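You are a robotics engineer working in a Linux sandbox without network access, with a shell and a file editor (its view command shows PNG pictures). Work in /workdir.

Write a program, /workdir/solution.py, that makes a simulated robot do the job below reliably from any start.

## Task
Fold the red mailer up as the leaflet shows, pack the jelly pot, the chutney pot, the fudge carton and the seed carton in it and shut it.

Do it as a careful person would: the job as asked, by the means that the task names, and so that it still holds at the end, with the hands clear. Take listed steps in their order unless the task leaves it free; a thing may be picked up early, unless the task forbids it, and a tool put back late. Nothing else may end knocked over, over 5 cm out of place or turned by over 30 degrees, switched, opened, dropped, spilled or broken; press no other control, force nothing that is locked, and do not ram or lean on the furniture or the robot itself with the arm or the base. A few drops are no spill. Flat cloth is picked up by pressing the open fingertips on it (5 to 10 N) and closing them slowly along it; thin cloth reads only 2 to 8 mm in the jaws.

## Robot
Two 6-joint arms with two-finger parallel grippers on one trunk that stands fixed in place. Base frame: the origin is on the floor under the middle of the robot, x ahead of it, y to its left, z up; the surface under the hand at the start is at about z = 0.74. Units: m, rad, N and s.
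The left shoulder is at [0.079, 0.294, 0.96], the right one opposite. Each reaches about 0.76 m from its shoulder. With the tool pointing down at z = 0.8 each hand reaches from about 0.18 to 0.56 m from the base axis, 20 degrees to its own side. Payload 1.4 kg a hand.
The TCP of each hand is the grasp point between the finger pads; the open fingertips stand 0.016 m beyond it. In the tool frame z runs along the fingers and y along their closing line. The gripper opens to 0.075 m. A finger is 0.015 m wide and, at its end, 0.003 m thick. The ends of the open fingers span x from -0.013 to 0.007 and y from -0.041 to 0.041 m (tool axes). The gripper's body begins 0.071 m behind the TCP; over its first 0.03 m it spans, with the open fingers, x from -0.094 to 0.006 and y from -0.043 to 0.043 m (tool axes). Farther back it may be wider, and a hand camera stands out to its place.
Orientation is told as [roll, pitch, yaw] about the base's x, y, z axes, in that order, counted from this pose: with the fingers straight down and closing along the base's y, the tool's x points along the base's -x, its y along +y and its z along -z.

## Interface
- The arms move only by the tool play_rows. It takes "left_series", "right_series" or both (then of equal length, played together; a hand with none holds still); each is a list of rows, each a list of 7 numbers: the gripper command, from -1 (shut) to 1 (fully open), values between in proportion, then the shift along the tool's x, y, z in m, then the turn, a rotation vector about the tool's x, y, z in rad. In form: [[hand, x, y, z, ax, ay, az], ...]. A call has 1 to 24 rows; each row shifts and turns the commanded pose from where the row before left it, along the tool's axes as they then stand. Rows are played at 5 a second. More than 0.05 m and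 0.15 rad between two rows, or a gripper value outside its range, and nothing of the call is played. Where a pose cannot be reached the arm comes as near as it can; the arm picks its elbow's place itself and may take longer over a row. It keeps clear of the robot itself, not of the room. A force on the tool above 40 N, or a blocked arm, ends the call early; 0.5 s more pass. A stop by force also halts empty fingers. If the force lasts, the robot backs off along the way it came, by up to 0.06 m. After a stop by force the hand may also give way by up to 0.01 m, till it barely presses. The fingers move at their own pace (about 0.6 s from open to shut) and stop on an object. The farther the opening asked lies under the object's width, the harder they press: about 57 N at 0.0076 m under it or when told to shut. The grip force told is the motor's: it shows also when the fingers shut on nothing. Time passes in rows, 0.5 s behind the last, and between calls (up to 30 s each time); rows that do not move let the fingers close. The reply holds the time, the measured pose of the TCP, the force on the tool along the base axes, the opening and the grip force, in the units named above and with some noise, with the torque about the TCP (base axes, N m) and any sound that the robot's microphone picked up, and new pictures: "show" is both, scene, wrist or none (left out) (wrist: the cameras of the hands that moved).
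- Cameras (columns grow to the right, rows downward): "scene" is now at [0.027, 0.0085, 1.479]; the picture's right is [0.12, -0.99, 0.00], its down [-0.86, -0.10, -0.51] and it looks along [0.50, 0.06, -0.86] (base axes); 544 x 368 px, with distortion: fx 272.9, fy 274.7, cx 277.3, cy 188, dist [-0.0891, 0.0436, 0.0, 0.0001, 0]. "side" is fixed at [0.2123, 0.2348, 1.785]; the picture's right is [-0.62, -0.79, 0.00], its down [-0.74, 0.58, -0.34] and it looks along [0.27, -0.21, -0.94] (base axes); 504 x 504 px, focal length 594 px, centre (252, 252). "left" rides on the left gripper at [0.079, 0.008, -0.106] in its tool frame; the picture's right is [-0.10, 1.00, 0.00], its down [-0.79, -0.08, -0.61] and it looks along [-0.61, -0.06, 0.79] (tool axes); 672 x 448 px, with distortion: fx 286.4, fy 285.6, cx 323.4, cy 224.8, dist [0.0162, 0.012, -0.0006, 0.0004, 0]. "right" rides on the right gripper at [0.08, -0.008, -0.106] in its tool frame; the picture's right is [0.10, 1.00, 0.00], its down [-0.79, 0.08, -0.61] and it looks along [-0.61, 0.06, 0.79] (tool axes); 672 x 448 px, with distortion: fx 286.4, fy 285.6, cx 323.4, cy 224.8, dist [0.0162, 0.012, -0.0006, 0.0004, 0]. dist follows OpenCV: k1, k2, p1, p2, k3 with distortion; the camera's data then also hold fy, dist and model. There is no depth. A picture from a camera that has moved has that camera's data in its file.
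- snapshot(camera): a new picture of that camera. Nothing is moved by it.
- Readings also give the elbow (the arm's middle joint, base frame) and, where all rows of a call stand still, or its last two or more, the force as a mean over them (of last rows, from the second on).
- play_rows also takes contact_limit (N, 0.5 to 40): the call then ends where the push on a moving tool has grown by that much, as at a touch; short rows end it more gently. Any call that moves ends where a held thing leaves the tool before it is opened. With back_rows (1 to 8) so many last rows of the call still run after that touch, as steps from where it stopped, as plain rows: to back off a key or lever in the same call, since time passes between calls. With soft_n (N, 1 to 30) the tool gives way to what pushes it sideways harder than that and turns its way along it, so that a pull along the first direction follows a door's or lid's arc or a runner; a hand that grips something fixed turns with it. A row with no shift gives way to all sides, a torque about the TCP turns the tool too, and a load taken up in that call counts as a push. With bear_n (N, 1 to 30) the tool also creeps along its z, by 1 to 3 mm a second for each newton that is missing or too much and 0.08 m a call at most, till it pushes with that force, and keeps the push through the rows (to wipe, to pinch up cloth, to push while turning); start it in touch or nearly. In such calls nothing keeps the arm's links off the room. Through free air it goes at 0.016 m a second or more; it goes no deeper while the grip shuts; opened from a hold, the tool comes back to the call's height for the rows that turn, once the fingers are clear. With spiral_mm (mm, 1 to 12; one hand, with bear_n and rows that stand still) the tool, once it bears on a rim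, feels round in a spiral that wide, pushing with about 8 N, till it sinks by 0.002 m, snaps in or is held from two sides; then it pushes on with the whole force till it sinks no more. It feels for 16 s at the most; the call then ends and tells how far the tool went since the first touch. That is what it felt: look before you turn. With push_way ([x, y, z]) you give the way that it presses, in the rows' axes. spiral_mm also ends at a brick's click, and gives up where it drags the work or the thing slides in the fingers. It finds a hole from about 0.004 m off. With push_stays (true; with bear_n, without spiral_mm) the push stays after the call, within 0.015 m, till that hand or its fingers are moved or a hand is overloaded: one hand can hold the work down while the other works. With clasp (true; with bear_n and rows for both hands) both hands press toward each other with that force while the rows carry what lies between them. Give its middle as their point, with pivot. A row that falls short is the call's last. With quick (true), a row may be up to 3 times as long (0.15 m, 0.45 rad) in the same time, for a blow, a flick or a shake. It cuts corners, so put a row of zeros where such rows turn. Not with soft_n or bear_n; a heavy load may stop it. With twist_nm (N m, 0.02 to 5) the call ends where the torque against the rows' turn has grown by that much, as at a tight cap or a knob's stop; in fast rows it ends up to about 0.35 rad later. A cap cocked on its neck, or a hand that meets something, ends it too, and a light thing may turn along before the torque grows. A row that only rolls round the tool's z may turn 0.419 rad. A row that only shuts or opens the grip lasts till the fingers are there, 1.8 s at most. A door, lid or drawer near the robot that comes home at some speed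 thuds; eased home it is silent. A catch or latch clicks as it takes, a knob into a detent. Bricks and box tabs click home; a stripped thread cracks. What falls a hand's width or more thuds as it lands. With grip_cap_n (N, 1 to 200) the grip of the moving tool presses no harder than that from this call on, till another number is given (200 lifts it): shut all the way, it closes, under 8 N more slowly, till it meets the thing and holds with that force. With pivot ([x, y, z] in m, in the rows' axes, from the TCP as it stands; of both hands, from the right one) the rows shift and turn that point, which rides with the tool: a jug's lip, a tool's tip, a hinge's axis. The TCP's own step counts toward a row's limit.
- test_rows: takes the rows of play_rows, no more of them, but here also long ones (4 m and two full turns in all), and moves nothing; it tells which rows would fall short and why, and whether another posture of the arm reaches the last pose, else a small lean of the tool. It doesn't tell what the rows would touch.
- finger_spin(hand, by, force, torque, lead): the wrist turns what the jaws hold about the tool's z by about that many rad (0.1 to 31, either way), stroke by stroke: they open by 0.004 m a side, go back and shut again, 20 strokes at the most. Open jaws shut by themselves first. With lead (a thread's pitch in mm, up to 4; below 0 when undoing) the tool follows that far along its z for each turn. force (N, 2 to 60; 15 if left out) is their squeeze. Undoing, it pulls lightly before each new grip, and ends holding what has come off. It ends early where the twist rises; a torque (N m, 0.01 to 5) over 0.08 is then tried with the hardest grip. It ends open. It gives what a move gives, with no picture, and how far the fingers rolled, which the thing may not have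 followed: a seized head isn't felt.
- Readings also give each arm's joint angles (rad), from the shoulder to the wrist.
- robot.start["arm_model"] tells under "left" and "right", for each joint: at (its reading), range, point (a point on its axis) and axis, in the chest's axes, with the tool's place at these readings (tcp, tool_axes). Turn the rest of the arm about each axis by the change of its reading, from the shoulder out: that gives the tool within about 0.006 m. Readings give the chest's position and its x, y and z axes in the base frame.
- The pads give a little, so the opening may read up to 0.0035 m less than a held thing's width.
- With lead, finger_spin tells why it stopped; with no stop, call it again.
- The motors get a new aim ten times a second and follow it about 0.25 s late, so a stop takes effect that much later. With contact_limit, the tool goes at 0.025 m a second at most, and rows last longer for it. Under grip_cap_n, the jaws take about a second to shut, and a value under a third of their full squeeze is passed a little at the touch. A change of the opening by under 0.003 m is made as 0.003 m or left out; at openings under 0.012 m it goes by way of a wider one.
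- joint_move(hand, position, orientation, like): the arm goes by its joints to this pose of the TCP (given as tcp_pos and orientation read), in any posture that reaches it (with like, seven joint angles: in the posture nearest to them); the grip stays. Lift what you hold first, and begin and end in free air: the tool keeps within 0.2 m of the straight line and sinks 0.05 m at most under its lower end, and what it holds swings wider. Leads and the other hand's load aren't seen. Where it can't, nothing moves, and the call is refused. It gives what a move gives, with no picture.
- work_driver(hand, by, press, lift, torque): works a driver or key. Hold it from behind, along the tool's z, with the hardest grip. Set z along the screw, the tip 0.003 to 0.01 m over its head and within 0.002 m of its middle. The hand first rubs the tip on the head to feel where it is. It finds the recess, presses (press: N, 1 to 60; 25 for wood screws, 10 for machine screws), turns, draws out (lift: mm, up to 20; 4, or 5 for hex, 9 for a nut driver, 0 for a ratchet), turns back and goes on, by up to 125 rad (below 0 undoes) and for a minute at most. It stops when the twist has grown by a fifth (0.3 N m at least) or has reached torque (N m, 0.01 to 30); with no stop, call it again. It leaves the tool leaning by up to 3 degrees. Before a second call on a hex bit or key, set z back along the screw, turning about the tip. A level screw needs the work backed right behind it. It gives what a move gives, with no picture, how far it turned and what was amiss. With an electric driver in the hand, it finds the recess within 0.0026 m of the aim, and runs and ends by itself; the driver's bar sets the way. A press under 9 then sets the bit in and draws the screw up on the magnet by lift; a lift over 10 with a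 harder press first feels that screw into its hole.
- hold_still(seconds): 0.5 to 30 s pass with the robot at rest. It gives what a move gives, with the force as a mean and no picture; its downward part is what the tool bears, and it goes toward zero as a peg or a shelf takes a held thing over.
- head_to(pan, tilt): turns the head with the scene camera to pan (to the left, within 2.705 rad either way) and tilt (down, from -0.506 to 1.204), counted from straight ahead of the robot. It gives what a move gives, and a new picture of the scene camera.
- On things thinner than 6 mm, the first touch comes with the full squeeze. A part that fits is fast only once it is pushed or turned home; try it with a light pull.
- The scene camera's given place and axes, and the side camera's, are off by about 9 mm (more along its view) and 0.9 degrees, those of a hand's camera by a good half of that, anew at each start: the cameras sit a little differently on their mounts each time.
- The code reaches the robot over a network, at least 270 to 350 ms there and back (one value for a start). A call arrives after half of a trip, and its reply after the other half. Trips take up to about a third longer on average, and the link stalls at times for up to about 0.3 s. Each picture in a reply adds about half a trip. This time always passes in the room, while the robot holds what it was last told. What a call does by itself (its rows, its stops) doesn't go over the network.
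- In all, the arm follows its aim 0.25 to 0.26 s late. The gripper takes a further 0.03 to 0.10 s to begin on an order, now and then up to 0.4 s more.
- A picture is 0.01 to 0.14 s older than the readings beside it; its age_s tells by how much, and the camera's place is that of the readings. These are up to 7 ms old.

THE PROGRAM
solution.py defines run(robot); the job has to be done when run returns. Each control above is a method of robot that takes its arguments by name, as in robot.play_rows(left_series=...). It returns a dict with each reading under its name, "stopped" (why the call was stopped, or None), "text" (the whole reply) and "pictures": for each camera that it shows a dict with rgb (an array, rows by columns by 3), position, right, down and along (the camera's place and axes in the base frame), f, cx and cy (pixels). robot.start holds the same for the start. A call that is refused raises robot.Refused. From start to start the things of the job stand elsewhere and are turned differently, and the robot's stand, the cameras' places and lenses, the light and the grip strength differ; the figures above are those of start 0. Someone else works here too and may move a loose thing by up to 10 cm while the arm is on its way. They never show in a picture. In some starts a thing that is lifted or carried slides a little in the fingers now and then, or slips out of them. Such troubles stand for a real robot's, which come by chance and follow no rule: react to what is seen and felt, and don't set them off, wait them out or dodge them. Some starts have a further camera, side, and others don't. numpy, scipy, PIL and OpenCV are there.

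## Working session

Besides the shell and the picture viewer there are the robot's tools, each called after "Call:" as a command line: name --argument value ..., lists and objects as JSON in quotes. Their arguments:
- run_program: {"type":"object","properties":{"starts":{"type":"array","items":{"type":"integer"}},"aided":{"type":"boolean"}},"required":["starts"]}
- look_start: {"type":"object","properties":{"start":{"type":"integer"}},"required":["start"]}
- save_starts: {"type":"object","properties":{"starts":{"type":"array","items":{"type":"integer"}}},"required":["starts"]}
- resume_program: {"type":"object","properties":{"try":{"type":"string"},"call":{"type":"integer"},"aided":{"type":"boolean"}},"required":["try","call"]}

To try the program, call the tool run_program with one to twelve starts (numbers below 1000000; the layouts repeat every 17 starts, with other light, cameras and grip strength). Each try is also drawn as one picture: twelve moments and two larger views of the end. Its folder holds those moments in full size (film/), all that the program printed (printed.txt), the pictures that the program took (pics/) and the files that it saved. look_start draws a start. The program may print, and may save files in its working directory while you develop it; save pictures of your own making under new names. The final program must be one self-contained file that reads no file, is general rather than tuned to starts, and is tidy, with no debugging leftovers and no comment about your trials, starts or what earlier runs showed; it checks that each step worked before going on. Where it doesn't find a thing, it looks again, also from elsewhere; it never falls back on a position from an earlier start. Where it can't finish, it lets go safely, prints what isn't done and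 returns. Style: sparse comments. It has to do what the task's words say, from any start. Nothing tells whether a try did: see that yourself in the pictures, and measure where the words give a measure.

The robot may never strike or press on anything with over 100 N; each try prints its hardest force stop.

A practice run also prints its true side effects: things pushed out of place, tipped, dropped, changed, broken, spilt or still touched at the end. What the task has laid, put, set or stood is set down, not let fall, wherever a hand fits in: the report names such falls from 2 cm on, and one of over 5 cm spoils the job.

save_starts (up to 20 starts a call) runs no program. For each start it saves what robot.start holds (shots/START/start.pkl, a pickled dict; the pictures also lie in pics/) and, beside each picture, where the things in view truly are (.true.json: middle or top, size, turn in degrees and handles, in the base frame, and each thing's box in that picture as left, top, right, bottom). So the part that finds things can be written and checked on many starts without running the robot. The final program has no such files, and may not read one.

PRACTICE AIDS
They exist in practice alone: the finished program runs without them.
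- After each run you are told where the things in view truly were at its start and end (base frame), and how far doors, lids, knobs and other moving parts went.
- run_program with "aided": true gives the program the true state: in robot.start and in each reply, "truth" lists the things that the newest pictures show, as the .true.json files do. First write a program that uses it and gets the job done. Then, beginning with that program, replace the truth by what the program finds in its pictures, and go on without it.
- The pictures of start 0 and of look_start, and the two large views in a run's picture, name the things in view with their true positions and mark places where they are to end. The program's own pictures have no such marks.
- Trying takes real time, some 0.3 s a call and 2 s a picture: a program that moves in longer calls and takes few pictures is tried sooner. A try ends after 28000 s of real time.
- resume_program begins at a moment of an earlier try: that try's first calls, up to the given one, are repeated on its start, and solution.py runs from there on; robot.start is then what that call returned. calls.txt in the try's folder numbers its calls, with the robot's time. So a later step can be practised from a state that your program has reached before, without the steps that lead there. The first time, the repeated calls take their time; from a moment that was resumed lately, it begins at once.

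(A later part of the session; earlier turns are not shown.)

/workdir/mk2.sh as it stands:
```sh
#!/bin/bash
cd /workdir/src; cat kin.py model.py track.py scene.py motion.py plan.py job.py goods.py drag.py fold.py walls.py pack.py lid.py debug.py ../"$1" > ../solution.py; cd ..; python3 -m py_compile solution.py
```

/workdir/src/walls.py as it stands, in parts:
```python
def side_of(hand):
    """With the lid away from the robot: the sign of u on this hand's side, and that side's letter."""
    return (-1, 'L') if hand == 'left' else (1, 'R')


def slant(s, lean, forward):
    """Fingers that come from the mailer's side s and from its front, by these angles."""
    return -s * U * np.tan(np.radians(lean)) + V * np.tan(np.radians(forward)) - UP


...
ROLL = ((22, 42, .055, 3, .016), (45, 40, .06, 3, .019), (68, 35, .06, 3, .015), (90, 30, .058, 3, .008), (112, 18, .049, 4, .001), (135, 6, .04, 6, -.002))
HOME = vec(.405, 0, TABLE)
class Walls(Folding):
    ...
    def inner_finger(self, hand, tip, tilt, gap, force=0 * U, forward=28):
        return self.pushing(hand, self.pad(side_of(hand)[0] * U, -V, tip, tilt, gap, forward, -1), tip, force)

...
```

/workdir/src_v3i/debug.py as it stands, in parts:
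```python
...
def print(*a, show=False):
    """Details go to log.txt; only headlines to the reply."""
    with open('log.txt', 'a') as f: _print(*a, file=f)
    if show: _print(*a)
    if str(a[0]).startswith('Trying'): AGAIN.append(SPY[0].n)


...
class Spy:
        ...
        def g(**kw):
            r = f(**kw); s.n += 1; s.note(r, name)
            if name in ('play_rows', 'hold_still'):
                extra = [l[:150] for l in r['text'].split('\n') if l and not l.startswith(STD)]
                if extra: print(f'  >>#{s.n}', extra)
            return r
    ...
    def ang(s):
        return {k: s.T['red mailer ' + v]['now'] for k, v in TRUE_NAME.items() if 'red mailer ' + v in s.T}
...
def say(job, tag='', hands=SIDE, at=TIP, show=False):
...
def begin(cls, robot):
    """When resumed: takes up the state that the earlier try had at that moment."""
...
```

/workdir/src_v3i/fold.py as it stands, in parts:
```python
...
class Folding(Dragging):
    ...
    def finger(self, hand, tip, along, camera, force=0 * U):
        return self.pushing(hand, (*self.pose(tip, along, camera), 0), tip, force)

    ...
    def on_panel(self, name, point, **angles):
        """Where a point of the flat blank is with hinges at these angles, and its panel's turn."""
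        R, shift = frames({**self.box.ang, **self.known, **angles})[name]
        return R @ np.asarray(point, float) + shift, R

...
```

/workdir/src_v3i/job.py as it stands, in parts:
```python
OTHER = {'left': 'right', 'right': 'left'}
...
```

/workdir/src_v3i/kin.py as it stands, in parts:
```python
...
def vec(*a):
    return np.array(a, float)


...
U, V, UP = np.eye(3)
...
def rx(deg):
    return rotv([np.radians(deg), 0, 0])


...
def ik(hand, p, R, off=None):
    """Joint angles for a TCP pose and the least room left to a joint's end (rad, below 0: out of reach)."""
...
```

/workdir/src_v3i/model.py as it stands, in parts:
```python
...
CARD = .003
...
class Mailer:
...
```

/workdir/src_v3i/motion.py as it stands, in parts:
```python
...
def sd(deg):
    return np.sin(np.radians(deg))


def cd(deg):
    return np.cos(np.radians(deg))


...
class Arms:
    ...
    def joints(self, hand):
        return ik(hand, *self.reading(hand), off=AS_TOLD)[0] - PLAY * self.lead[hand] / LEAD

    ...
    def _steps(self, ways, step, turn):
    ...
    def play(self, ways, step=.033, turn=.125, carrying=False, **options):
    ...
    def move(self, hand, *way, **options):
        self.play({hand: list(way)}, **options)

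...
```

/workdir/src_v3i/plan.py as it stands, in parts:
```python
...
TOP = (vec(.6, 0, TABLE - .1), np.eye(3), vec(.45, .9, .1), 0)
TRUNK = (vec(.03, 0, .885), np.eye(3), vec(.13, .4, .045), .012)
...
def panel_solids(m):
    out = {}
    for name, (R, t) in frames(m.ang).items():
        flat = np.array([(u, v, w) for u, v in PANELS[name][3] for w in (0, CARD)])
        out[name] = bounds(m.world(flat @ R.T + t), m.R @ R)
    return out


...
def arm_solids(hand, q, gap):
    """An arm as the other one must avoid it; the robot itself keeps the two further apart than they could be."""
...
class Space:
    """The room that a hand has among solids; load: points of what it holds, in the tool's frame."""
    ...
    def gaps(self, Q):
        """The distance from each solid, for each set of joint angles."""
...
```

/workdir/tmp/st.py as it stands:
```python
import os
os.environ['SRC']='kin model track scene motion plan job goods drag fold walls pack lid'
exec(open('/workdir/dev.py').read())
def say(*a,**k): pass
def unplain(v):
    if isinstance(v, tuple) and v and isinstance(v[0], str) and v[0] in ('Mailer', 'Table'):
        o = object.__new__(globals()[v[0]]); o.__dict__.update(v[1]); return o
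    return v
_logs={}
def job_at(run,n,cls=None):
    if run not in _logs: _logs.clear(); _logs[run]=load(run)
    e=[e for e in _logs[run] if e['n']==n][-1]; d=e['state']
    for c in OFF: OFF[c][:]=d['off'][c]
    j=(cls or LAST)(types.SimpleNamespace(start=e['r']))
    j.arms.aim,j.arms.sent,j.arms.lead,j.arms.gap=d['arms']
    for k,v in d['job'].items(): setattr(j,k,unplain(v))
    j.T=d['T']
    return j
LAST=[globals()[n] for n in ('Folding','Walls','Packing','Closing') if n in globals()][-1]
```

```bash
cd /workdir && cat > exp/z1.py <<'E'


class T(Truthful, Closing): pass
FALLBACK = False
def run(robot):
    j = begin(T, robot); hand = 'left'; a = j.arms; out = -U
    def rolled(bend, tilt, gap, push, v):
        tip = (out * (.103 - .0068 * sd(bend / 2) - .038 * sd(bend) + .003 * cd(bend)) + V * v
               + UP * (.0597 + .0068 * cd(bend / 2) + .038 * cd(bend) + .003 * sd(bend)))
        return j.inner_finger(hand, tip, tilt, gap, -push * UP * sd(bend) - out * max(0, push * cd(bend)))
    def grip(back):
        tip, _ = j.on_panel('bearR', (.136, .087, CARD / 2), back=back, bearR=90)
        return j.finger('right', tip, rx(back - 90) @ slant(1, 0, 49), -V, -UP * 9.5)
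    S = ((22, 42, .055, 3, 0), (45, 40, .06, 3, 0), (68, 35, .06, 3, 0), (90, 30, .058, 3, 0), (112, 18, .049, 4, 0), (135, 6, .04, 6, 0))
    def tell(t): say(j, t, show=True); print(j.robot.ang()['back'], show=True)
    a.play({'left': [rolled(*x) for x in S[:2]], 'right': [grip(93)]}, step=.008); tell('early')
    a.play({'left': [rolled(*x) for x in S[2:]], 'right': [grip(88.3)]}, step=.008); tell('late')
E
./mk2.sh exp/z1.py
```

```text
(no output)
```

Call:
resume_program --try "073_start231" --call 442 --aided true

```text
start 231: the program ran to its end; ended at 853 s after 2 calls; force stops 0; side effects: gift mailer right back ear is still touched; gift mailer left inner is still touched; picture: runs/085_start231/film.png
truly, at the start (base frame, m): red mailer middle [0.437, -0.013, 0.741], turned 50.0 degrees; jelly pot middle [0.406, 0.418, 0.756], turned 8.0 degrees; red mailer inside top [0.434, -0.01, 0.743], turned 50.0 degrees; chutney pot middle [0.604, 0.245, 0.756], turned -125.0 degrees; fudge carton middle [0.552, -0.2, 0.75], turned -102.0 degrees; seed carton middle [0.404, -0.371, 0.749], turned 85.0 degrees; red mailer lid middle [0.303, 0.099, 0.741], turned to -0.0 degrees (shut 90.0, open 0.0); red mailer left front ear middle [0.423, -0.165, 0.741], turned to -0.0 degrees (shut 90.0, open 0.0); red mailer left wall top middle [0.331, -0.14, 0.741], turned to 0.0 degrees (shut 90.0, open 0.0); red mailer left inner wall middle [0.311, -0.164, 0.741], turned to 0.0 degrees (shut 90.0, open 0.0); red mailer tuck flap middle [0.239, 0.152, 0.741], turned to -0.0 degrees (shut 90.0, open 0.0); red mailer left outer wall middle [0.352, -0.115, 0.741], turned to -0.0 degrees (shut 90.0, open 0.0); red mailer right lid wing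 middle [0.375, 0.187, 0.741], turned to 0.0 degrees (shut 90.0, open 0.0); red mailer back wall middle [0.369, 0.044, 0.741], turned to -0.0 degrees (shut 90.0, open 0.0); red mailer right back ear middle [0.451, 0.139, 0.741], turned to 0.0 degrees (shut 90.0, open 0.0); red mailer left lid wing middle [0.229, 0.013, 0.741], turned to 0.0 degrees (shut 90.0, open 0.0)
truly, at the end (base frame, m): red mailer middle [0.406, -0.01, 0.742], turned -87.0 degrees; jelly pot middle [0.406, 0.418, 0.756], turned 8.0 degrees; red mailer inside top [0.41, -0.01, 0.743], turned -87.0 degrees; chutney pot middle [0.507, 0.473, 0.756], turned -98.0 degrees; fudge carton middle [0.528, -0.454, 0.75], turned 160.0 degrees; seed carton middle [0.404, -0.454, 0.749], turned -25.0 degrees; red mailer left inner wall middle [0.403, 0.066, 0.779], turned to 37.0 degrees (shut 90.0, open 0.0); red mailer left wall top middle [0.402, 0.09, 0.799], turned to 97.2 degrees (shut 90.0, open 0.0); red mailer left outer wall middle [0.401, 0.093, 0.771], turned to 89.7 degrees (shut 90.0, open 0.0); red mailer right back ear middle [0.445, -0.107, 0.771], turned to 91.9 degrees (shut 90.0, open 0.0); red mailer left front ear middle [0.368, 0.087, 0.77], turned to 93.3 degrees (shut 90.0, open 0.0); red mailer left back ear middle [0.437, 0.091, 0.771], turned to 89.5 degrees (shut 90.0, open 0.0); red mailer right front ear middle [0.376, -0.107, 0.77], turned to 98.6 degrees (shut 90.0, open 0.0); red mailer right outer wall middle [0.412, -0.142, 0.742], turned to 0.9 degrees (shut 90.0, open 0.0); red mailer right wall top middle [0.413, -0.175, 0.743], turned to 1.0 degrees (shut 90.0, open 0.0); red mailer right lid wing middle [0.495, -0.12, 0.854], turned to 0.1 degrees (shut 90.0,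 open 0.0)
truly, parts that move: red mailer lid turns from 90 (shut) to 0 (open) degrees: -0 at the start, -0 to -0 on the way, -0 at the end; red mailer left front ear turns from 90 (shut) to 0 (open) degrees: -0 at the start, -0 to 98.4 on the way, 93.3 at the end; red mailer left wall top turns from 90 (shut) to 0 (open) degrees: 0 at the start, 0 to 97.3 on the way, 97.2 at the end; red mailer left inner wall turns from 90 (shut) to 0 (open) degrees: 0 at the start, 0 to 37.5 on the way, 37 at the end; red mailer tuck flap turns from 90 (shut) to 0 (open) degrees: -0 at the start, -0 to -0 on the way, -0 at the end; red mailer left outer wall turns from 90 (shut) to 0 (open) degrees: -0 at the start, -0 to 90.5 on the way, 89.7 at the end; red mailer right lid wing turns from 90 (shut) to 0 (open) degrees: 0 at the start, 0 to 0.1 on the way, 0.1 at the end; red mailer back wall turns from 90 (shut) to 0 (open) degrees: -0 at the start, -0 to -0 on the way, -0 at the end
#443 early l[-98  -5  74] F[ 3.5  2.  -4.7] g60 r[98 21 27] F[ 0.7 -1.8 -6.1] g2 | M[ 1 -3  4] y3 t1 | bearL=93 outerL=90 topL=38 innerL=13
88.3
#444 late l[-87  -3  34] F[-0.8  0.1 -3.4] g38 r[99 22 27] F[  0.1   0.7 -11.1] g2 | M[ 2 -4  2] y3 t0 | fearL=93 bearL=90 topL=97 innerL=38
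88.3
```

```bash
cd /workdir && grep -n "^469 \|^468 \|^470 " runs/084_start239/calls.txt; python3 - <<'E'
s=open('/workdir/mark').read()
s=s.replace("os.makedirs(","d['t']=float([l for l in open(f'/workdir/runs/{run}/calls.txt') if l.split()[0]==str(n)][0].split()[1])\nos.makedirs(")
open('/workdir/mark','w').write(s)
E
./mark 084_start239 469 roll; cat > exp/z1.py <<'E'


class T(Truthful, Closing): pass
FALLBACK = False
def run(robot):
    j = begin(T, robot); hand = 'left'; a = j.arms; out = -U
    def rolled(bend, tilt, gap, push, v):
        tip = (out * (.103 - .0068 * sd(bend / 2) - .038 * sd(bend) + .003 * cd(bend)) + V * v
               + UP * (.0597 + .0068 * cd(bend / 2) + .038 * cd(bend) + .003 * sd(bend)))
        return j.inner_finger(hand, tip, tilt, gap, -push * UP * sd(bend) - out * max(0, push * cd(bend)))
    S = ROLL
    for part in (S[:1], S[1:3], S[3:4], S[4:5], S[5:]):
        a.move(hand, *[rolled(*x) for x in part], step=.008)
        say(j, f'b{part[-1][0]}', show=True)
E
./mk2.sh exp/z1.py
```

```text
468:468 866.8 s snapshot
469:469 867.3 s snapshot
470:470 871.8 s play_rows
084_start239 469 play_rows 867.3 {'right': 'ear'}
```

Call:
resume_program --try "084_start239" --call 469 --aided true

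```text
start 239: the program ran to its end; ended at 875 s after 5 calls; force stops 0; side effects: gift mailer right back ear is still touched; gift mailer left inner is still touched; gift mailer left dust is still touched; picture: runs/086_start239/film.png
truly, at the start (base frame, m): red mailer middle [0.372, 0.095, 0.741], turned -82.0 degrees; jelly pot middle [0.335, 0.402, 0.756], turned 21.0 degrees; red mailer inside top [0.375, 0.096, 0.743], turned -82.0 degrees; chutney pot middle [0.583, 0.347, 0.756], turned 109.0 degrees; fudge carton middle [0.352, -0.206, 0.75], turned -67.0 degrees; seed carton middle [0.467, -0.273, 0.749], turned -97.0 degrees; red mailer right front ear middle [0.304, -0.042, 0.741], turned to -0.0 degrees (shut 90.0, open 0.0); red mailer left wall top middle [0.348, 0.258, 0.741], turned to 0.0 degrees (shut 90.0, open 0.0); red mailer left outer wall middle [0.352, 0.226, 0.741], turned to -0.0 degrees (shut 90.0, open 0.0); red mailer right outer wall middle [0.391, -0.036, 0.741], turned to -0.0 degrees (shut 90.0, open 0.0); red mailer left front ear middle [0.267, 0.207, 0.741], turned to -0.0 degrees (shut 90.0, open 0.0); red mailer left inner wall middle [0.343, 0.29, 0.741], turned to 0.0 degrees (shut 90.0, open 0.0); red mailer front wall middle [0.285, 0.082, 0.741], turned to 0.0 degrees (shut 90.0, open 0.0); red mailer right wall top middle [0.395, -0.068, 0.741], turned to 0.0 degrees (shut 90.0, open 0.0); red mailer right inner wall middle [0.4, -0.099, 0.741], turned to 0.0 degrees (shut 90.0, open 0.0); red mailer left back ear middle [0.439, 0.232, 0.741], turned to 0.0 degrees (shut 90.0, open 0.0)
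truly, at the end (base frame, m): red mailer middle [0.402, -0.015, 0.742], turned -87.0 degrees; jelly pot middle [0.398, 0.457, 0.756], turned 26.0 degrees; red mailer inside top [0.406, -0.015, 0.743], turned -87.0 degrees; chutney pot middle [0.498, 0.503, 0.756], turned 125.0 degrees; fudge carton middle [0.521, -0.447, 0.75], turned -18.0 degrees; seed carton middle [0.398, -0.448, 0.749], turned 156.0 degrees; red mailer left wall top middle [0.396, 0.087, 0.8], turned to 80.9 degrees (shut 90.0, open 0.0); red mailer right back ear middle [0.441, -0.111, 0.769], turned to 94.3 degrees (shut 90.0, open 0.0); red mailer left back ear middle [0.429, 0.087, 0.769], turned to 89.4 degrees (shut 90.0, open 0.0); red mailer left outer wall middle [0.396, 0.089, 0.771], turned to 87.9 degrees (shut 90.0, open 0.0); red mailer left inner wall middle [0.397, 0.07, 0.776], turned to 71.4 degrees (shut 90.0, open 0.0); red mailer right front ear middle [0.374, -0.112, 0.77], turned to 99.5 degrees (shut 90.0, open 0.0); red mailer right outer wall middle [0.41, -0.147, 0.742], turned to 0.8 degrees (shut 90.0, open 0.0); red mailer left front ear middle [0.363, 0.083, 0.77], turned to 89.4 degrees (shut 90.0, open 0.0); red mailer right wall top middle [0.412, -0.179, 0.742], turned to 0.8 degrees (shut 90.0, open 0.0); red mailer left lid wing middle [0.465, 0.102, 0.857], turned to 9.6 degrees (shut 90.0, open 0.0)
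truly, parts that move: red mailer right front ear turns from 90 (shut) to 0 (open) degrees: -0 at the start, -0 to 99.6 on the way, 99.5 at the end; red mailer left wall top turns from 90 (shut) to 0 (open) degrees: 0 at the start, 0 to 94.1 on the way, 80.9 at the end; red mailer left outer wall turns from 90 (shut) to 0 (open) degrees: -0 at the start, -0 to 90.5 on the way, 87.9 at the end; red mailer right outer wall turns from 90 (shut) to 0 (open) degrees: -0 at the start, -0 to 3 on the way, 0.8 at the end; red mailer left front ear turns from 90 (shut) to 0 (open) degrees: -0 at the start, -0 to 103.9 on the way, 89.4 at the end; red mailer left inner wall turns from 90 (shut) to 0 (open) degrees: 0 at the start, 0 to 71.4 on the way, 71.4 at the end; red mailer front wall turns from 90 (shut) to 0 (open) degrees: 0 at the start, 0 to 90 on the way, 88.2 at the end; red mailer right wall top turns from 90 (shut) to 0 (open) degrees: 0 at the start, 0 to 0.8 on the way, 0.8 at the end
#470 b22 l[-107   14   84] F[ 1.3 -0.2 -0.8] g55 r[100  22  29] F[ -0.3   2.1 -11.5] g2 | M[ 8 -9  2] y7 t0 | bearR=96 outerL=90 topL=12 innerL=10
#471 b68 l[-88  17  67] F[ 0.9  0.2 -3.8] g61 r[100  22  28] F[ -0.4   2.4 -12. ] g2 | M[ 8 -9  1] y7 t0 | topL=49 innerL=13
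#472 b90 l[-86  15  56] F[-0.1 -0.9 -2.9] g57 r[100  22  28] F[ -0.4   2.4 -12. ] g2 | M[ 8 -9  1] y7 t0 | topL=70
#473 b112 l[-85   9  47] F[-0.3 -1.5 -2.8] g49 r[100  22  28] F[ -0.4   2.4 -12. ] g2 | M[ 8 -9  1] y7 t0 | fearL=104 outerL=89 topL=94
#474 b135 l[-99  10  40] F[ 0.1 -3.6  0.7] g41 r[101  22  29] F[ -0.5   2.1 -11.7] g2 | M[ 7 -5  2] y4 t0 | bearR=94 fearL=89 topL=81 innerL=70 wingL=10
```

```bash
cd /workdir && cat > exp/z1.py <<'E'


class T(Truthful, Closing): pass
FALLBACK = False
def run(robot):
    j = begin(T, robot); hand = 'left'; a = j.arms; out = -U
    def rolled(bend, tilt, gap, push, v):
        tip = (out * (.103 - .0068 * sd(bend / 2) - .038 * sd(bend) + .003 * cd(bend)) + V * v
               + UP * (.0597 + .0068 * cd(bend / 2) + .038 * cd(bend) + .003 * sd(bend)))
        return j.inner_finger(hand, tip, tilt, gap, -push * UP * sd(bend) - out * max(0, push * cd(bend)))
    say(j, 'start', show=True)
    rows = a._steps({hand: [rolled(*ROLL[0])]}, .004, .125)[hand]
    for k, r in enumerate(rows):
        a.move(hand, (r[0], r[1], .04 + .015 * (k + 1) / len(rows)))
        t = j.robot.T['red mailer']
        say(j, f'{k}', show=True); print('   ', t['yaw'], t['tilt'], a.now['left_contact_force'], a.now['left_moment'], {k: round(v, 1) for k, v in j.robot.ang().items() if k in ('outerL', 'topL', 'innerL', 'bearR', 'bearL', 'back', 'wingL')}, show=True)
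E
./mk2.sh exp/z1.py
```

```text
(no output)
```

Call:
resume_program --try "084_start239" --call 469 --aided true

```text
start 239: the program ran to its end; ended at 875 s after 5 calls; force stops 0; side effects: gift mailer right back ear is still touched; gift mailer left inner is still touched; picture: runs/087_start239/film.png
truly, at the start (base frame, m): red mailer middle [0.372, 0.095, 0.741], turned -82.0 degrees; jelly pot middle [0.335, 0.402, 0.756], turned 21.0 degrees; red mailer inside top [0.375, 0.096, 0.743], turned -82.0 degrees; chutney pot middle [0.583, 0.347, 0.756], turned 109.0 degrees; fudge carton middle [0.352, -0.206, 0.75], turned -67.0 degrees; seed carton middle [0.467, -0.273, 0.749], turned -97.0 degrees; red mailer right front ear middle [0.304, -0.042, 0.741], turned to -0.0 degrees (shut 90.0, open 0.0); red mailer left wall top middle [0.348, 0.258, 0.741], turned to 0.0 degrees (shut 90.0, open 0.0); red mailer left outer wall middle [0.352, 0.226, 0.741], turned to -0.0 degrees (shut 90.0, open 0.0); red mailer right outer wall middle [0.391, -0.036, 0.741], turned to -0.0 degrees (shut 90.0, open 0.0); red mailer left front ear middle [0.267, 0.207, 0.741], turned to -0.0 degrees (shut 90.0, open 0.0); red mailer left inner wall middle [0.343, 0.29, 0.741], turned to 0.0 degrees (shut 90.0, open 0.0); red mailer front wall middle [0.285, 0.082, 0.741], turned to 0.0 degrees (shut 90.0, open 0.0); red mailer right wall top middle [0.395, -0.068, 0.741], turned to 0.0 degrees (shut 90.0, open 0.0); red mailer right inner wall middle [0.4, -0.099, 0.741], turned to 0.0 degrees (shut 90.0, open 0.0); red mailer left back ear middle [0.439, 0.232, 0.741], turned to 0.0 degrees (shut 90.0, open 0.0)
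truly, at the end (base frame, m): red mailer middle [0.408, -0.009, 0.742], turned -90.0 degrees; jelly pot middle [0.398, 0.457, 0.756], turned 26.0 degrees; red mailer inside top [0.412, -0.009, 0.743], turned -90.0 degrees; chutney pot middle [0.498, 0.503, 0.756], turned 125.0 degrees; fudge carton middle [0.521, -0.447, 0.75], turned -18.0 degrees; seed carton middle [0.398, -0.448, 0.749], turned 156.0 degrees; red mailer right back ear middle [0.441, -0.109, 0.769], turned to 90.4 degrees (shut 90.0, open 0.0); red mailer left inner wall middle [0.408, 0.079, 0.832], turned to 11.5 degrees (shut 90.0, open 0.0); red mailer left wall top middle [0.408, 0.093, 0.803], turned to 13.8 degrees (shut 90.0, open 0.0); red mailer right front ear middle [0.374, -0.105, 0.77], turned to 99.5 degrees (shut 90.0, open 0.0); red mailer right outer wall middle [0.408, -0.142, 0.742], turned to 0.8 degrees (shut 90.0, open 0.0); red mailer left outer wall middle [0.408, 0.094, 0.771], turned to 90.5 degrees (shut 90.0, open 0.0); red mailer left lid wing middle [0.484, 0.104, 0.856], turned to 0.2 degrees (shut 90.0, open 0.0); red mailer left back ear middle [0.441, 0.09, 0.77], turned to 90.1 degrees (shut 90.0, open 0.0); red mailer right wall top middle [0.408, -0.174, 0.742], turned to 0.8 degrees (shut 90.0, open 0.0); red mailer left front ear middle [0.374, 0.086, 0.77], turned to 99.2 degrees (shut 90.0, open 0.0)
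truly, parts that move: red mailer right front ear turns from 90 (shut) to 0 (open) degrees: -0 at the start, -0 to 99.5 on the way, 99.5 at the end; red mailer left wall top turns from 90 (shut) to 0 (open) degrees: 0 at the start, 0 to 13.8 on the way, 13.8 at the end; red mailer left outer wall turns from 90 (shut) to 0 (open) degrees: -0 at the start, -0 to 90.5 on the way, 90.5 at the end; red mailer right outer wall turns from 90 (shut) to 0 (open) degrees: -0 at the start, -0 to 0.8 on the way, 0.8 at the end; red mailer left front ear turns from 90 (shut) to 0 (open) degrees: -0 at the start, -0 to 99.2 on the way, 99.2 at the end; red mailer left inner wall turns from 90 (shut) to 0 (open) degrees: 0 at the start, 0 to 11.5 on the way, 11.5 at the end; red mailer front wall turns from 90 (shut) to 0 (open) degrees: 0 at the start, 0 to 0 on the way, 0 at the end; red mailer right wall top turns from 90 (shut) to 0 (open) degrees: 0 at the start, 0 to 0.8 on the way, 0.8 at the end
#469 start l[-123    7   89] F[ 1.1  0.1 -0.3] g40 r[100  22  29] F[ -0.4   2.4 -11.9] g2 | M[1 1 2] y0 t0 | 
#470 0 l[-120    6   88] F[ 0.  -0.6  0.9] g44 r[100  22  29] F[ -0.4   2.5 -12. ] g2 | M[1 1 2] y0 t0 | outerL=88
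    -91.0 0 [-1.1, 1.8, -0.1] [-0.02, 0.01, -0.04] {'back': 89.1, 'bearR': 90.0, 'bearL': 89.4, 'outerL': 87.9, 'topL': 6.4, 'innerL': 5.6, 'wingL': 0.2}
#471 1 l[-115   10   88] F[-0.2 -0.8  1.1] g46 r[100  22  29] F[ -0.4   2.5 -12. ] g2 | M[1 0 2] y1 t0 | outerL=90
    -90.0 0 [-1.5, 1.2, 2.6] [-0.02, 0.0, -0.03] {'back': 89.1, 'bearR': 90.1, 'bearL': 90.0, 'outerL': 90.4, 'topL': 7.0, 'innerL': 5.7, 'wingL': 0.2}
#472 2 l[-113   12   87] F[ 1.  -0.1  0.1] g49 r[100  22  29] F[ -0.4   2.4 -11.9] g2 | M[1 0 2] y1 t0 | topL=9 innerL=7
    -90.0 0 [-1.6, 2.8, 1.4] [-0.01, -0.03, -0.05] {'back': 89.1, 'bearR': 90.2, 'bearL': 90.0, 'outerL': 90.4, 'topL': 9.0, 'innerL': 7.4, 'wingL': 0.2}
#473 3 l[-111   13   86] F[ 1.7  0.1 -1.1] g52 r[100  22  29] F[ -0.4   2.4 -11.9] g2 | M[1 0 2] y1 t0 | topL=12 innerL=10
    -90.0 0 [-1.5, 2.6, 2.7] [-0.05, 0.03, -0.06] {'back': 89.1, 'bearR': 90.3, 'bearL': 90.1, 'outerL': 90.4, 'topL': 11.6, 'innerL': 9.6, 'wingL': 0.2}
#474 4 l[-108   14   85] F[ 2.1  0.2 -1.3] g55 r[100  22  29] F[ -0.3   2.3 -11.9] g2 | M[1 0 2] y1 t0 | topL=14 innerL=12
    -90.0 0 [-3.1, 4.0, 1.2] [-0.06, -0.04, -0.05] {'back': 89.1, 'bearR': 90.4, 'bearL': 90.1, 'outerL': 90.5, 'topL': 13.8, 'innerL': 11.5, 'wingL': 0.2}
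```

```bash
cd /workdir && cat > exp/z1.py <<'E'


class T(Truthful, Closing): pass
FALLBACK = False
def run(robot):
    j = begin(T, robot); hand = 'left'; a = j.arms; out = -U
    def rolled(bend, tilt, gap, push, v):
        tip = (out * (.103 - .0068 * sd(bend / 2) - .038 * sd(bend) + .003 * cd(bend)) + V * v
               + UP * (.0597 + .0068 * cd(bend / 2) + .038 * cd(bend) + .003 * sd(bend)))
        return j.inner_finger(hand, tip, tilt, gap, -push * UP * sd(bend) - out * max(0, push * cd(bend)))
    S = ((22, 42, .04, 3, 0), (45, 40, .05, 3, 0), (68, 35, .058, 3, 0), (90, 30, .058, 3, 0), (112, 18, .049, 4, 0), (135, 6, .04, 6, 0))
    for part, step in ((S[:1], .0025), (S[1:3], .008), (S[3:], .008)):
        a.move(hand, *[rolled(*x) for x in part], step=step)
        say(j, f'b{part[-1][0]}', show=True)
E
./mk2.sh exp/z1.py
```

```text
(no output)
```

Call:
resume_program --try "084_start239" --call 469 --aided true

```text
start 239: the program ran to its end; ended at 875 s after 3 calls; force stops 0; side effects: gift mailer right back ear is still touched; gift mailer left inner is still touched; gift mailer left dust is still touched; picture: runs/088_start239/film.png
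truly, at the start (base frame, m): red mailer middle [0.372, 0.095, 0.741], turned -82.0 degrees; jelly pot middle [0.335, 0.402, 0.756], turned 21.0 degrees; red mailer inside top [0.375, 0.096, 0.743], turned -82.0 degrees; chutney pot middle [0.583, 0.347, 0.756], turned 109.0 degrees; fudge carton middle [0.352, -0.206, 0.75], turned -67.0 degrees; seed carton middle [0.467, -0.273, 0.749], turned -97.0 degrees; red mailer right front ear middle [0.304, -0.042, 0.741], turned to -0.0 degrees (shut 90.0, open 0.0); red mailer left wall top middle [0.348, 0.258, 0.741], turned to 0.0 degrees (shut 90.0, open 0.0); red mailer left outer wall middle [0.352, 0.226, 0.741], turned to -0.0 degrees (shut 90.0, open 0.0); red mailer right outer wall middle [0.391, -0.036, 0.741], turned to -0.0 degrees (shut 90.0, open 0.0); red mailer left front ear middle [0.267, 0.207, 0.741], turned to -0.0 degrees (shut 90.0, open 0.0); red mailer left inner wall middle [0.343, 0.29, 0.741], turned to 0.0 degrees (shut 90.0, open 0.0); red mailer front wall middle [0.285, 0.082, 0.741], turned to 0.0 degrees (shut 90.0, open 0.0); red mailer right wall top middle [0.395, -0.068, 0.741], turned to 0.0 degrees (shut 90.0, open 0.0); red mailer right inner wall middle [0.4, -0.099, 0.741], turned to 0.0 degrees (shut 90.0, open 0.0); red mailer left back ear middle [0.439, 0.232, 0.741], turned to 0.0 degrees (shut 90.0, open 0.0)
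truly, at the end (base frame, m): red mailer middle [0.403, -0.014, 0.742], turned -87.0 degrees; jelly pot middle [0.398, 0.457, 0.756], turned 26.0 degrees; red mailer inside top [0.407, -0.014, 0.743], turned -87.0 degrees; chutney pot middle [0.498, 0.503, 0.756], turned 125.0 degrees; fudge carton middle [0.521, -0.447, 0.75], turned -18.0 degrees; seed carton middle [0.398, -0.448, 0.749], turned 156.0 degrees; red mailer left wall top middle [0.398, 0.089, 0.801], turned to 68.9 degrees (shut 90.0, open 0.0); red mailer right back ear middle [0.441, -0.111, 0.769], turned to 93.8 degrees (shut 90.0, open 0.0); red mailer left back ear middle [0.431, 0.087, 0.769], turned to 89.3 degrees (shut 90.0, open 0.0); red mailer left outer wall middle [0.398, 0.09, 0.771], turned to 87.1 degrees (shut 90.0, open 0.0); red mailer left inner wall middle [0.399, 0.07, 0.779], turned to 79.8 degrees (shut 90.0, open 0.0); red mailer right front ear middle [0.374, -0.111, 0.77], turned to 99.5 degrees (shut 90.0, open 0.0); red mailer right outer wall middle [0.41, -0.147, 0.742], turned to 0.8 degrees (shut 90.0, open 0.0); red mailer left front ear middle [0.365, 0.084, 0.77], turned to 89.3 degrees (shut 90.0, open 0.0); red mailer right wall top middle [0.411, -0.179, 0.742], turned to 0.8 degrees (shut 90.0, open 0.0); red mailer left lid wing middle [0.465, 0.102, 0.858], turned to 12.5 degrees (shut 90.0, open 0.0)
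truly, parts that move: red mailer right front ear turns from 90 (shut) to 0 (open) degrees: -0 at the start, -0 to 99.5 on the way, 99.5 at the end; red mailer left wall top turns from 90 (shut) to 0 (open) degrees: 0 at the start, 0 to 68.9 on the way, 68.9 at the end; red mailer left outer wall turns from 90 (shut) to 0 (open) degrees: -0 at the start, -0 to 90.4 on the way, 87.1 at the end; red mailer right outer wall turns from 90 (shut) to 0 (open) degrees: -0 at the start, -0 to 0.8 on the way, 0.8 at the end; red mailer left front ear turns from 90 (shut) to 0 (open) degrees: -0 at the start, -0 to 99.2 on the way, 89.3 at the end; red mailer left inner wall turns from 90 (shut) to 0 (open) degrees: 0 at the start, 0 to 79.8 on the way, 79.8 at the end; red mailer front wall turns from 90 (shut) to 0 (open) degrees: 0 at the start, 0 to 0 on the way, 0 at the end; red mailer right wall top turns from 90 (shut) to 0 (open) degrees: 0 at the start, 0 to 0.8 on the way, 0.8 at the end
#470 b22 l[-103   -5   89] F[ 2.2  0.3 -1.4] g40 r[100  22  29] F[ -0.4   2.4 -11.9] g2 | M[ 6 -7  2] y6 t0 | bearR=95 outerL=90 topL=11 innerL=9
#471 b68 l[-85  -2  67] F[-0.1  0.1 -2.7] g59 r[100  22  29] F[ -0.4   2.6 -12.4] g2 | M[ 12 -14   1] y10 t0 | bearR=99 topL=48 innerL=13
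#472 b135 l[-98  12  40] F[-0.3 -3.7  1.2] g41 r[101  22  28] F[ -0.5   1.7 -11.2] g2 | M[ 6 -4  2] y4 t0 | bearR=94 fearL=89 outerL=87 topL=69 innerL=80 wingL=12
```

Call:
resume_program --try "073_start231" --call 442 --aided true

```text
start 231: the program ran to its end; ended at 855 s after 3 calls; force stops 0; side effects: gift mailer right back ear is still touched; gift mailer left inner is still touched; gift mailer left dust is still touched; picture: runs/089_start231/film.png
truly, at the start (base frame, m): red mailer middle [0.437, -0.013, 0.741], turned 50.0 degrees; jelly pot middle [0.406, 0.418, 0.756], turned 8.0 degrees; red mailer inside top [0.434, -0.01, 0.743], turned 50.0 degrees; chutney pot middle [0.604, 0.245, 0.756], turned -125.0 degrees; fudge carton middle [0.552, -0.2, 0.75], turned -102.0 degrees; seed carton middle [0.404, -0.371, 0.749], turned 85.0 degrees; red mailer lid middle [0.303, 0.099, 0.741], turned to -0.0 degrees (shut 90.0, open 0.0); red mailer left front ear middle [0.423, -0.165, 0.741], turned to -0.0 degrees (shut 90.0, open 0.0); red mailer left wall top middle [0.331, -0.14, 0.741], turned to 0.0 degrees (shut 90.0, open 0.0); red mailer left inner wall middle [0.311, -0.164, 0.741], turned to 0.0 degrees (shut 90.0, open 0.0); red mailer tuck flap middle [0.239, 0.152, 0.741], turned to -0.0 degrees (shut 90.0, open 0.0); red mailer left outer wall middle [0.352, -0.115, 0.741], turned to -0.0 degrees (shut 90.0, open 0.0); red mailer right lid wing middle [0.375, 0.187, 0.741], turned to 0.0 degrees (shut 90.0, open 0.0); red mailer back wall middle [0.369, 0.044, 0.741], turned to -0.0 degrees (shut 90.0, open 0.0); red mailer right back ear middle [0.451, 0.139, 0.741], turned to 0.0 degrees (shut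 90.0, open 0.0); red mailer left lid wing middle [0.229, 0.013, 0.741], turned to 0.0 degrees (shut 90.0, open 0.0)
truly, at the end (base frame, m): red mailer middle [0.406, -0.013, 0.742], turned -87.0 degrees; jelly pot middle [0.406, 0.418, 0.756], turned 8.0 degrees; red mailer inside top [0.41, -0.013, 0.743], turned -87.0 degrees; chutney pot middle [0.507, 0.473, 0.756], turned -98.0 degrees; fudge carton middle [0.528, -0.454, 0.75], turned 160.0 degrees; seed carton middle [0.404, -0.454, 0.749], turned -25.0 degrees; red mailer left wall top middle [0.401, 0.089, 0.8], turned to 76.0 degrees (shut 90.0, open 0.0); red mailer right back ear middle [0.445, -0.109, 0.77], turned to 94.5 degrees (shut 90.0, open 0.0); red mailer left outer wall middle [0.401, 0.091, 0.771], turned to 87.5 degrees (shut 90.0, open 0.0); red mailer left inner wall middle [0.402, 0.071, 0.777], turned to 74.5 degrees (shut 90.0, open 0.0); red mailer left back ear middle [0.434, 0.089, 0.77], turned to 89.3 degrees (shut 90.0, open 0.0); red mailer right front ear middle [0.378, -0.111, 0.77], turned to 98.6 degrees (shut 90.0, open 0.0); red mailer right outer wall middle [0.414, -0.145, 0.742], turned to 0.8 degrees (shut 90.0, open 0.0); red mailer left front ear middle [0.368, 0.085, 0.77], turned to 89.3 degrees (shut 90.0, open 0.0); red mailer right wall top middle [0.415, -0.178, 0.742], turned to 1.0 degrees (shut 90.0, open 0.0); red mailer left lid wing middle [0.469, 0.103, 0.858], turned to 13.6 degrees (shut 90.0, open 0.0)
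truly, parts that move: red mailer lid turns from 90 (shut) to 0 (open) degrees: -0 at the start, -0 to -0 on the way, -0 at the end; red mailer left front ear turns from 90 (shut) to 0 (open) degrees: -0 at the start, -0 to 98.4 on the way, 89.3 at the end; red mailer left wall top turns from 90 (shut) to 0 (open) degrees: 0 at the start, 0 to 76 on the way, 76 at the end; red mailer left inner wall turns from 90 (shut) to 0 (open) degrees: 0 at the start, 0 to 74.5 on the way, 74.5 at the end; red mailer tuck flap turns from 90 (shut) to 0 (open) degrees: -0 at the start, -0 to -0 on the way, -0 at the end; red mailer left outer wall turns from 90 (shut) to 0 (open) degrees: -0 at the start, -0 to 90.5 on the way, 87.5 at the end; red mailer right lid wing turns from 90 (shut) to 0 (open) degrees: 0 at the start, 0 to 0 on the way, 0 at the end; red mailer back wall turns from 90 (shut) to 0 (open) degrees: -0 at the start, -0 to -0 on the way, -0 at the end
#443 b22 l[-103   -6   88] F[ 4.2  2.1 -3.8] g40 r[99 21 25] F[ 0.  -1.  -8.4] g2 | M[  8 -10   2] y7 t0 | bearR=98 outerL=90 topL=11 innerL=9
#444 b68 l[-86  -3  68] F[ 1.   0.9 -4.5] g58 r[99 21 25] F[-0.1 -0.6 -8.8] g2 | M[  9 -13   1] y9 t0 | bearR=100 topL=49 innerL=13
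#445 b135 l[-99   9  39] F[ 0.1 -2.5 -0.3] g41 r[100  21  25] F[-0.2 -0.6 -9. ] g2 | M[ 5 -4  2] y3 t0 | bearR=94 fearL=89 bearL=89 outerL=88 topL=76 innerL=74 wingL=14
```

```bash
cd /workdir && cat > tmp/rr.py <<'E'
exec(open('/workdir/tmp/st.py').read())
for run,n,hand in (('073_start231',439,'left'),('084_start239',536,'right')):
    j=job_at(run,n); a=j.arms; out=side_of(hand)[0]*U; oth=OTHER[hand]
    base=j.box
    def rolled(bend, tilt, gap, push, fw):
        tip = (out * (.103 - .0068 * sd(bend / 2) - .038 * sd(bend) + .003 * cd(bend))
               + UP * (.0597 + .0068 * cd(bend / 2) + .038 * cd(bend) + .003 * sd(bend)))
        return j.inner_finger(hand, tip, tilt, gap, -push * UP * sd(bend) - out * max(0, push * cd(bend)), fw)
    for dx in (0,-.03,.03):
      j.box=Mailer(HOME+vec(dx,0,0),-90,base.ang)
      sol=[TOP,TRUNK]+(arm_solids(oth,a.joints(oth),.002) if dx==0 else [])+[panel_solids(j.box)['front']]
      for fw in (28,36,42):
        o=[]
        for st in ((22, 42, .055, 3), (45, 40, .06, 3), (68, 35, .06, 3), (90, 30, .058, 3), (112, 18, .049, 4), (135, 6, .04, 6)):
            p=rolled(*st,fw); q,free=ik(hand,*p[:2]); g=Space(hand,p[2],sol).gaps(q[None])[0]*1e3
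            o.append(f'T{g[0]:.0f} K{g[1]:.0f} O{g[2:-1].min() if dx==0 else 0:.0f} F{g[-1]:.0f}/{free:.2f}|')
        print(hand,dx,fw,' '.join(o))
E
python3 tmp/rr.py
```

```text
left 0 28 T59 K63 O119 F51/0.66| T44 K61 O109 F45/0.67| T32 K59 O104 F41/0.70| T20 K58 O106 F32/0.73| T18 K56 O100 F22/0.83| T15 K56 O64 F17/0.94|
left 0 36 T58 K52 O118 F49/0.52| T42 K49 O108 F41/0.54| T29 K47 O104 F36/0.57| T17 K47 O107 F25/0.60| T15 K44 O96 F14/0.70| T12 K44 O59 F7/0.80|
left 0 42 T57 K46 O117 F47/0.43| T41 K43 O108 F38/0.45| T27 K41 O104 F32/0.49| T15 K41 O107 F19/0.52| T12 K40 O94 F9/0.61| T10 K42 O58 F-0/0.71|
left -0.03 28 T60 K34 O0 F52/0.54| T45 K32 O0 F46/0.55| T32 K30 O0 F41/0.58| T21 K28 O0 F32/0.61| T19 K27 O0 F23/0.72| T17 K27 O0 F19/0.83|
left -0.03 36 T58 K22 O0 F50/0.40| T43 K20 O0 F42/0.42| T30 K17 O0 F36/0.45| T18 K17 O0 F25/0.49| T16 K15 O0 F15/0.59| T14 K15 O0 F8/0.70|
left -0.03 42 T58 K16 O0 F48/0.32| T41 K13 O0 F39/0.34| T28 K12 O0 F32/0.37| T16 K11 O0 F20/0.41| T14 K13 O0 F10/0.51| T12 K19 O0 F1/0.61|
left 0.03 28 T59 K93 O0 F51/0.79| T44 K91 O0 F44/0.80| T31 K89 O0 F40/0.83| T19 K88 O0 F31/0.86| T17 K86 O0 F21/0.96| T14 K86 O0 F16/1.06|
left 0.03 36 T58 K82 O0 F48/0.65| T42 K79 O0 F40/0.66| T28 K77 O0 F35/0.69| T16 K76 O0 F24/0.72| T14 K74 O0 F13/0.82| T11 K73 O0 F5/0.92|
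left 0.03 42 T57 K75 O0 F46/0.56| T40 K73 O0 F37/0.57| T26 K71 O0 F31/0.60| T14 K70 O0 F18/0.63| T11 K68 O0 F9/0.72| T8 K70 O0 F-2/0.82|
right 0 28 T59 K63 O127 F50/0.64| T44 K61 O116 F44/0.65| T32 K59 O113 F39/0.69| T20 K58 O118 F30/0.72| T18 K56 O108 F21/0.82| T15 K56 O70 F17/0.93|
right 0 36 T58 K52 O126 F48/0.51| T42 K49 O116 F40/0.52| T29 K47 O113 F34/0.56| T17 K47 O119 F24/0.59| T15 K44 O112 F13/0.69| T12 K44 O79 F6/0.80|
right 0 42 T57 K46 O125 F46/0.42| T41 K43 O115 F37/0.44| T27 K41 O113 F31/0.47| T15 K41 O120 F18/0.51| T12 K40 O114 F8/0.60| T10 K43 O89 F-0/0.70|
right -0.03 28 T60 K34 O0 F51/0.52| T45 K32 O0 F45/0.53| T32 K30 O0 F40/0.56| T21 K28 O0 F31/0.60| T19 K27 O0 F22/0.70| T17 K27 O0 F18/0.82|
right -0.03 36 T59 K22 O0 F49/0.39| T43 K20 O0 F41/0.40| T30 K18 O0 F35/0.44| T18 K17 O0 F24/0.48| T16 K15 O0 F13/0.58| T14 K15 O0 F8/0.69|
right -0.03 42 T58 K16 O0 F47/0.30| T41 K14 O0 F38/0.32| T28 K12 O0 F31/0.36| T16 K11 O0 F19/0.40| T14 K13 O0 F9/0.50| T12 K19 O0 F1/0.61|
right 0.03 28 T59 K93 O0 F50/0.77| T44 K91 O0 F43/0.78| T31 K89 O0 F39/0.81| T19 K88 O0 F30/0.85| T17 K86 O0 F20/0.94| T14 K86 O0 F15/1.05|
right 0.03 36 T58 K82 O0 F47/0.63| T42 K79 O0 F39/0.64| T28 K77 O0 F34/0.68| T16 K76 O0 F23/0.71| T14 K74 O0 F12/0.80| T11 K73 O0 F5/0.91|
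right 0.03 42 T57 K75 O0 F45/0.54| T40 K73 O0 F37/0.56| T26 K71 O0 F30/0.59| T14 K70 O0 F17/0.62| T11 K68 O0 F7/0.71| T9 K70 O0 F-2/0.81|
```

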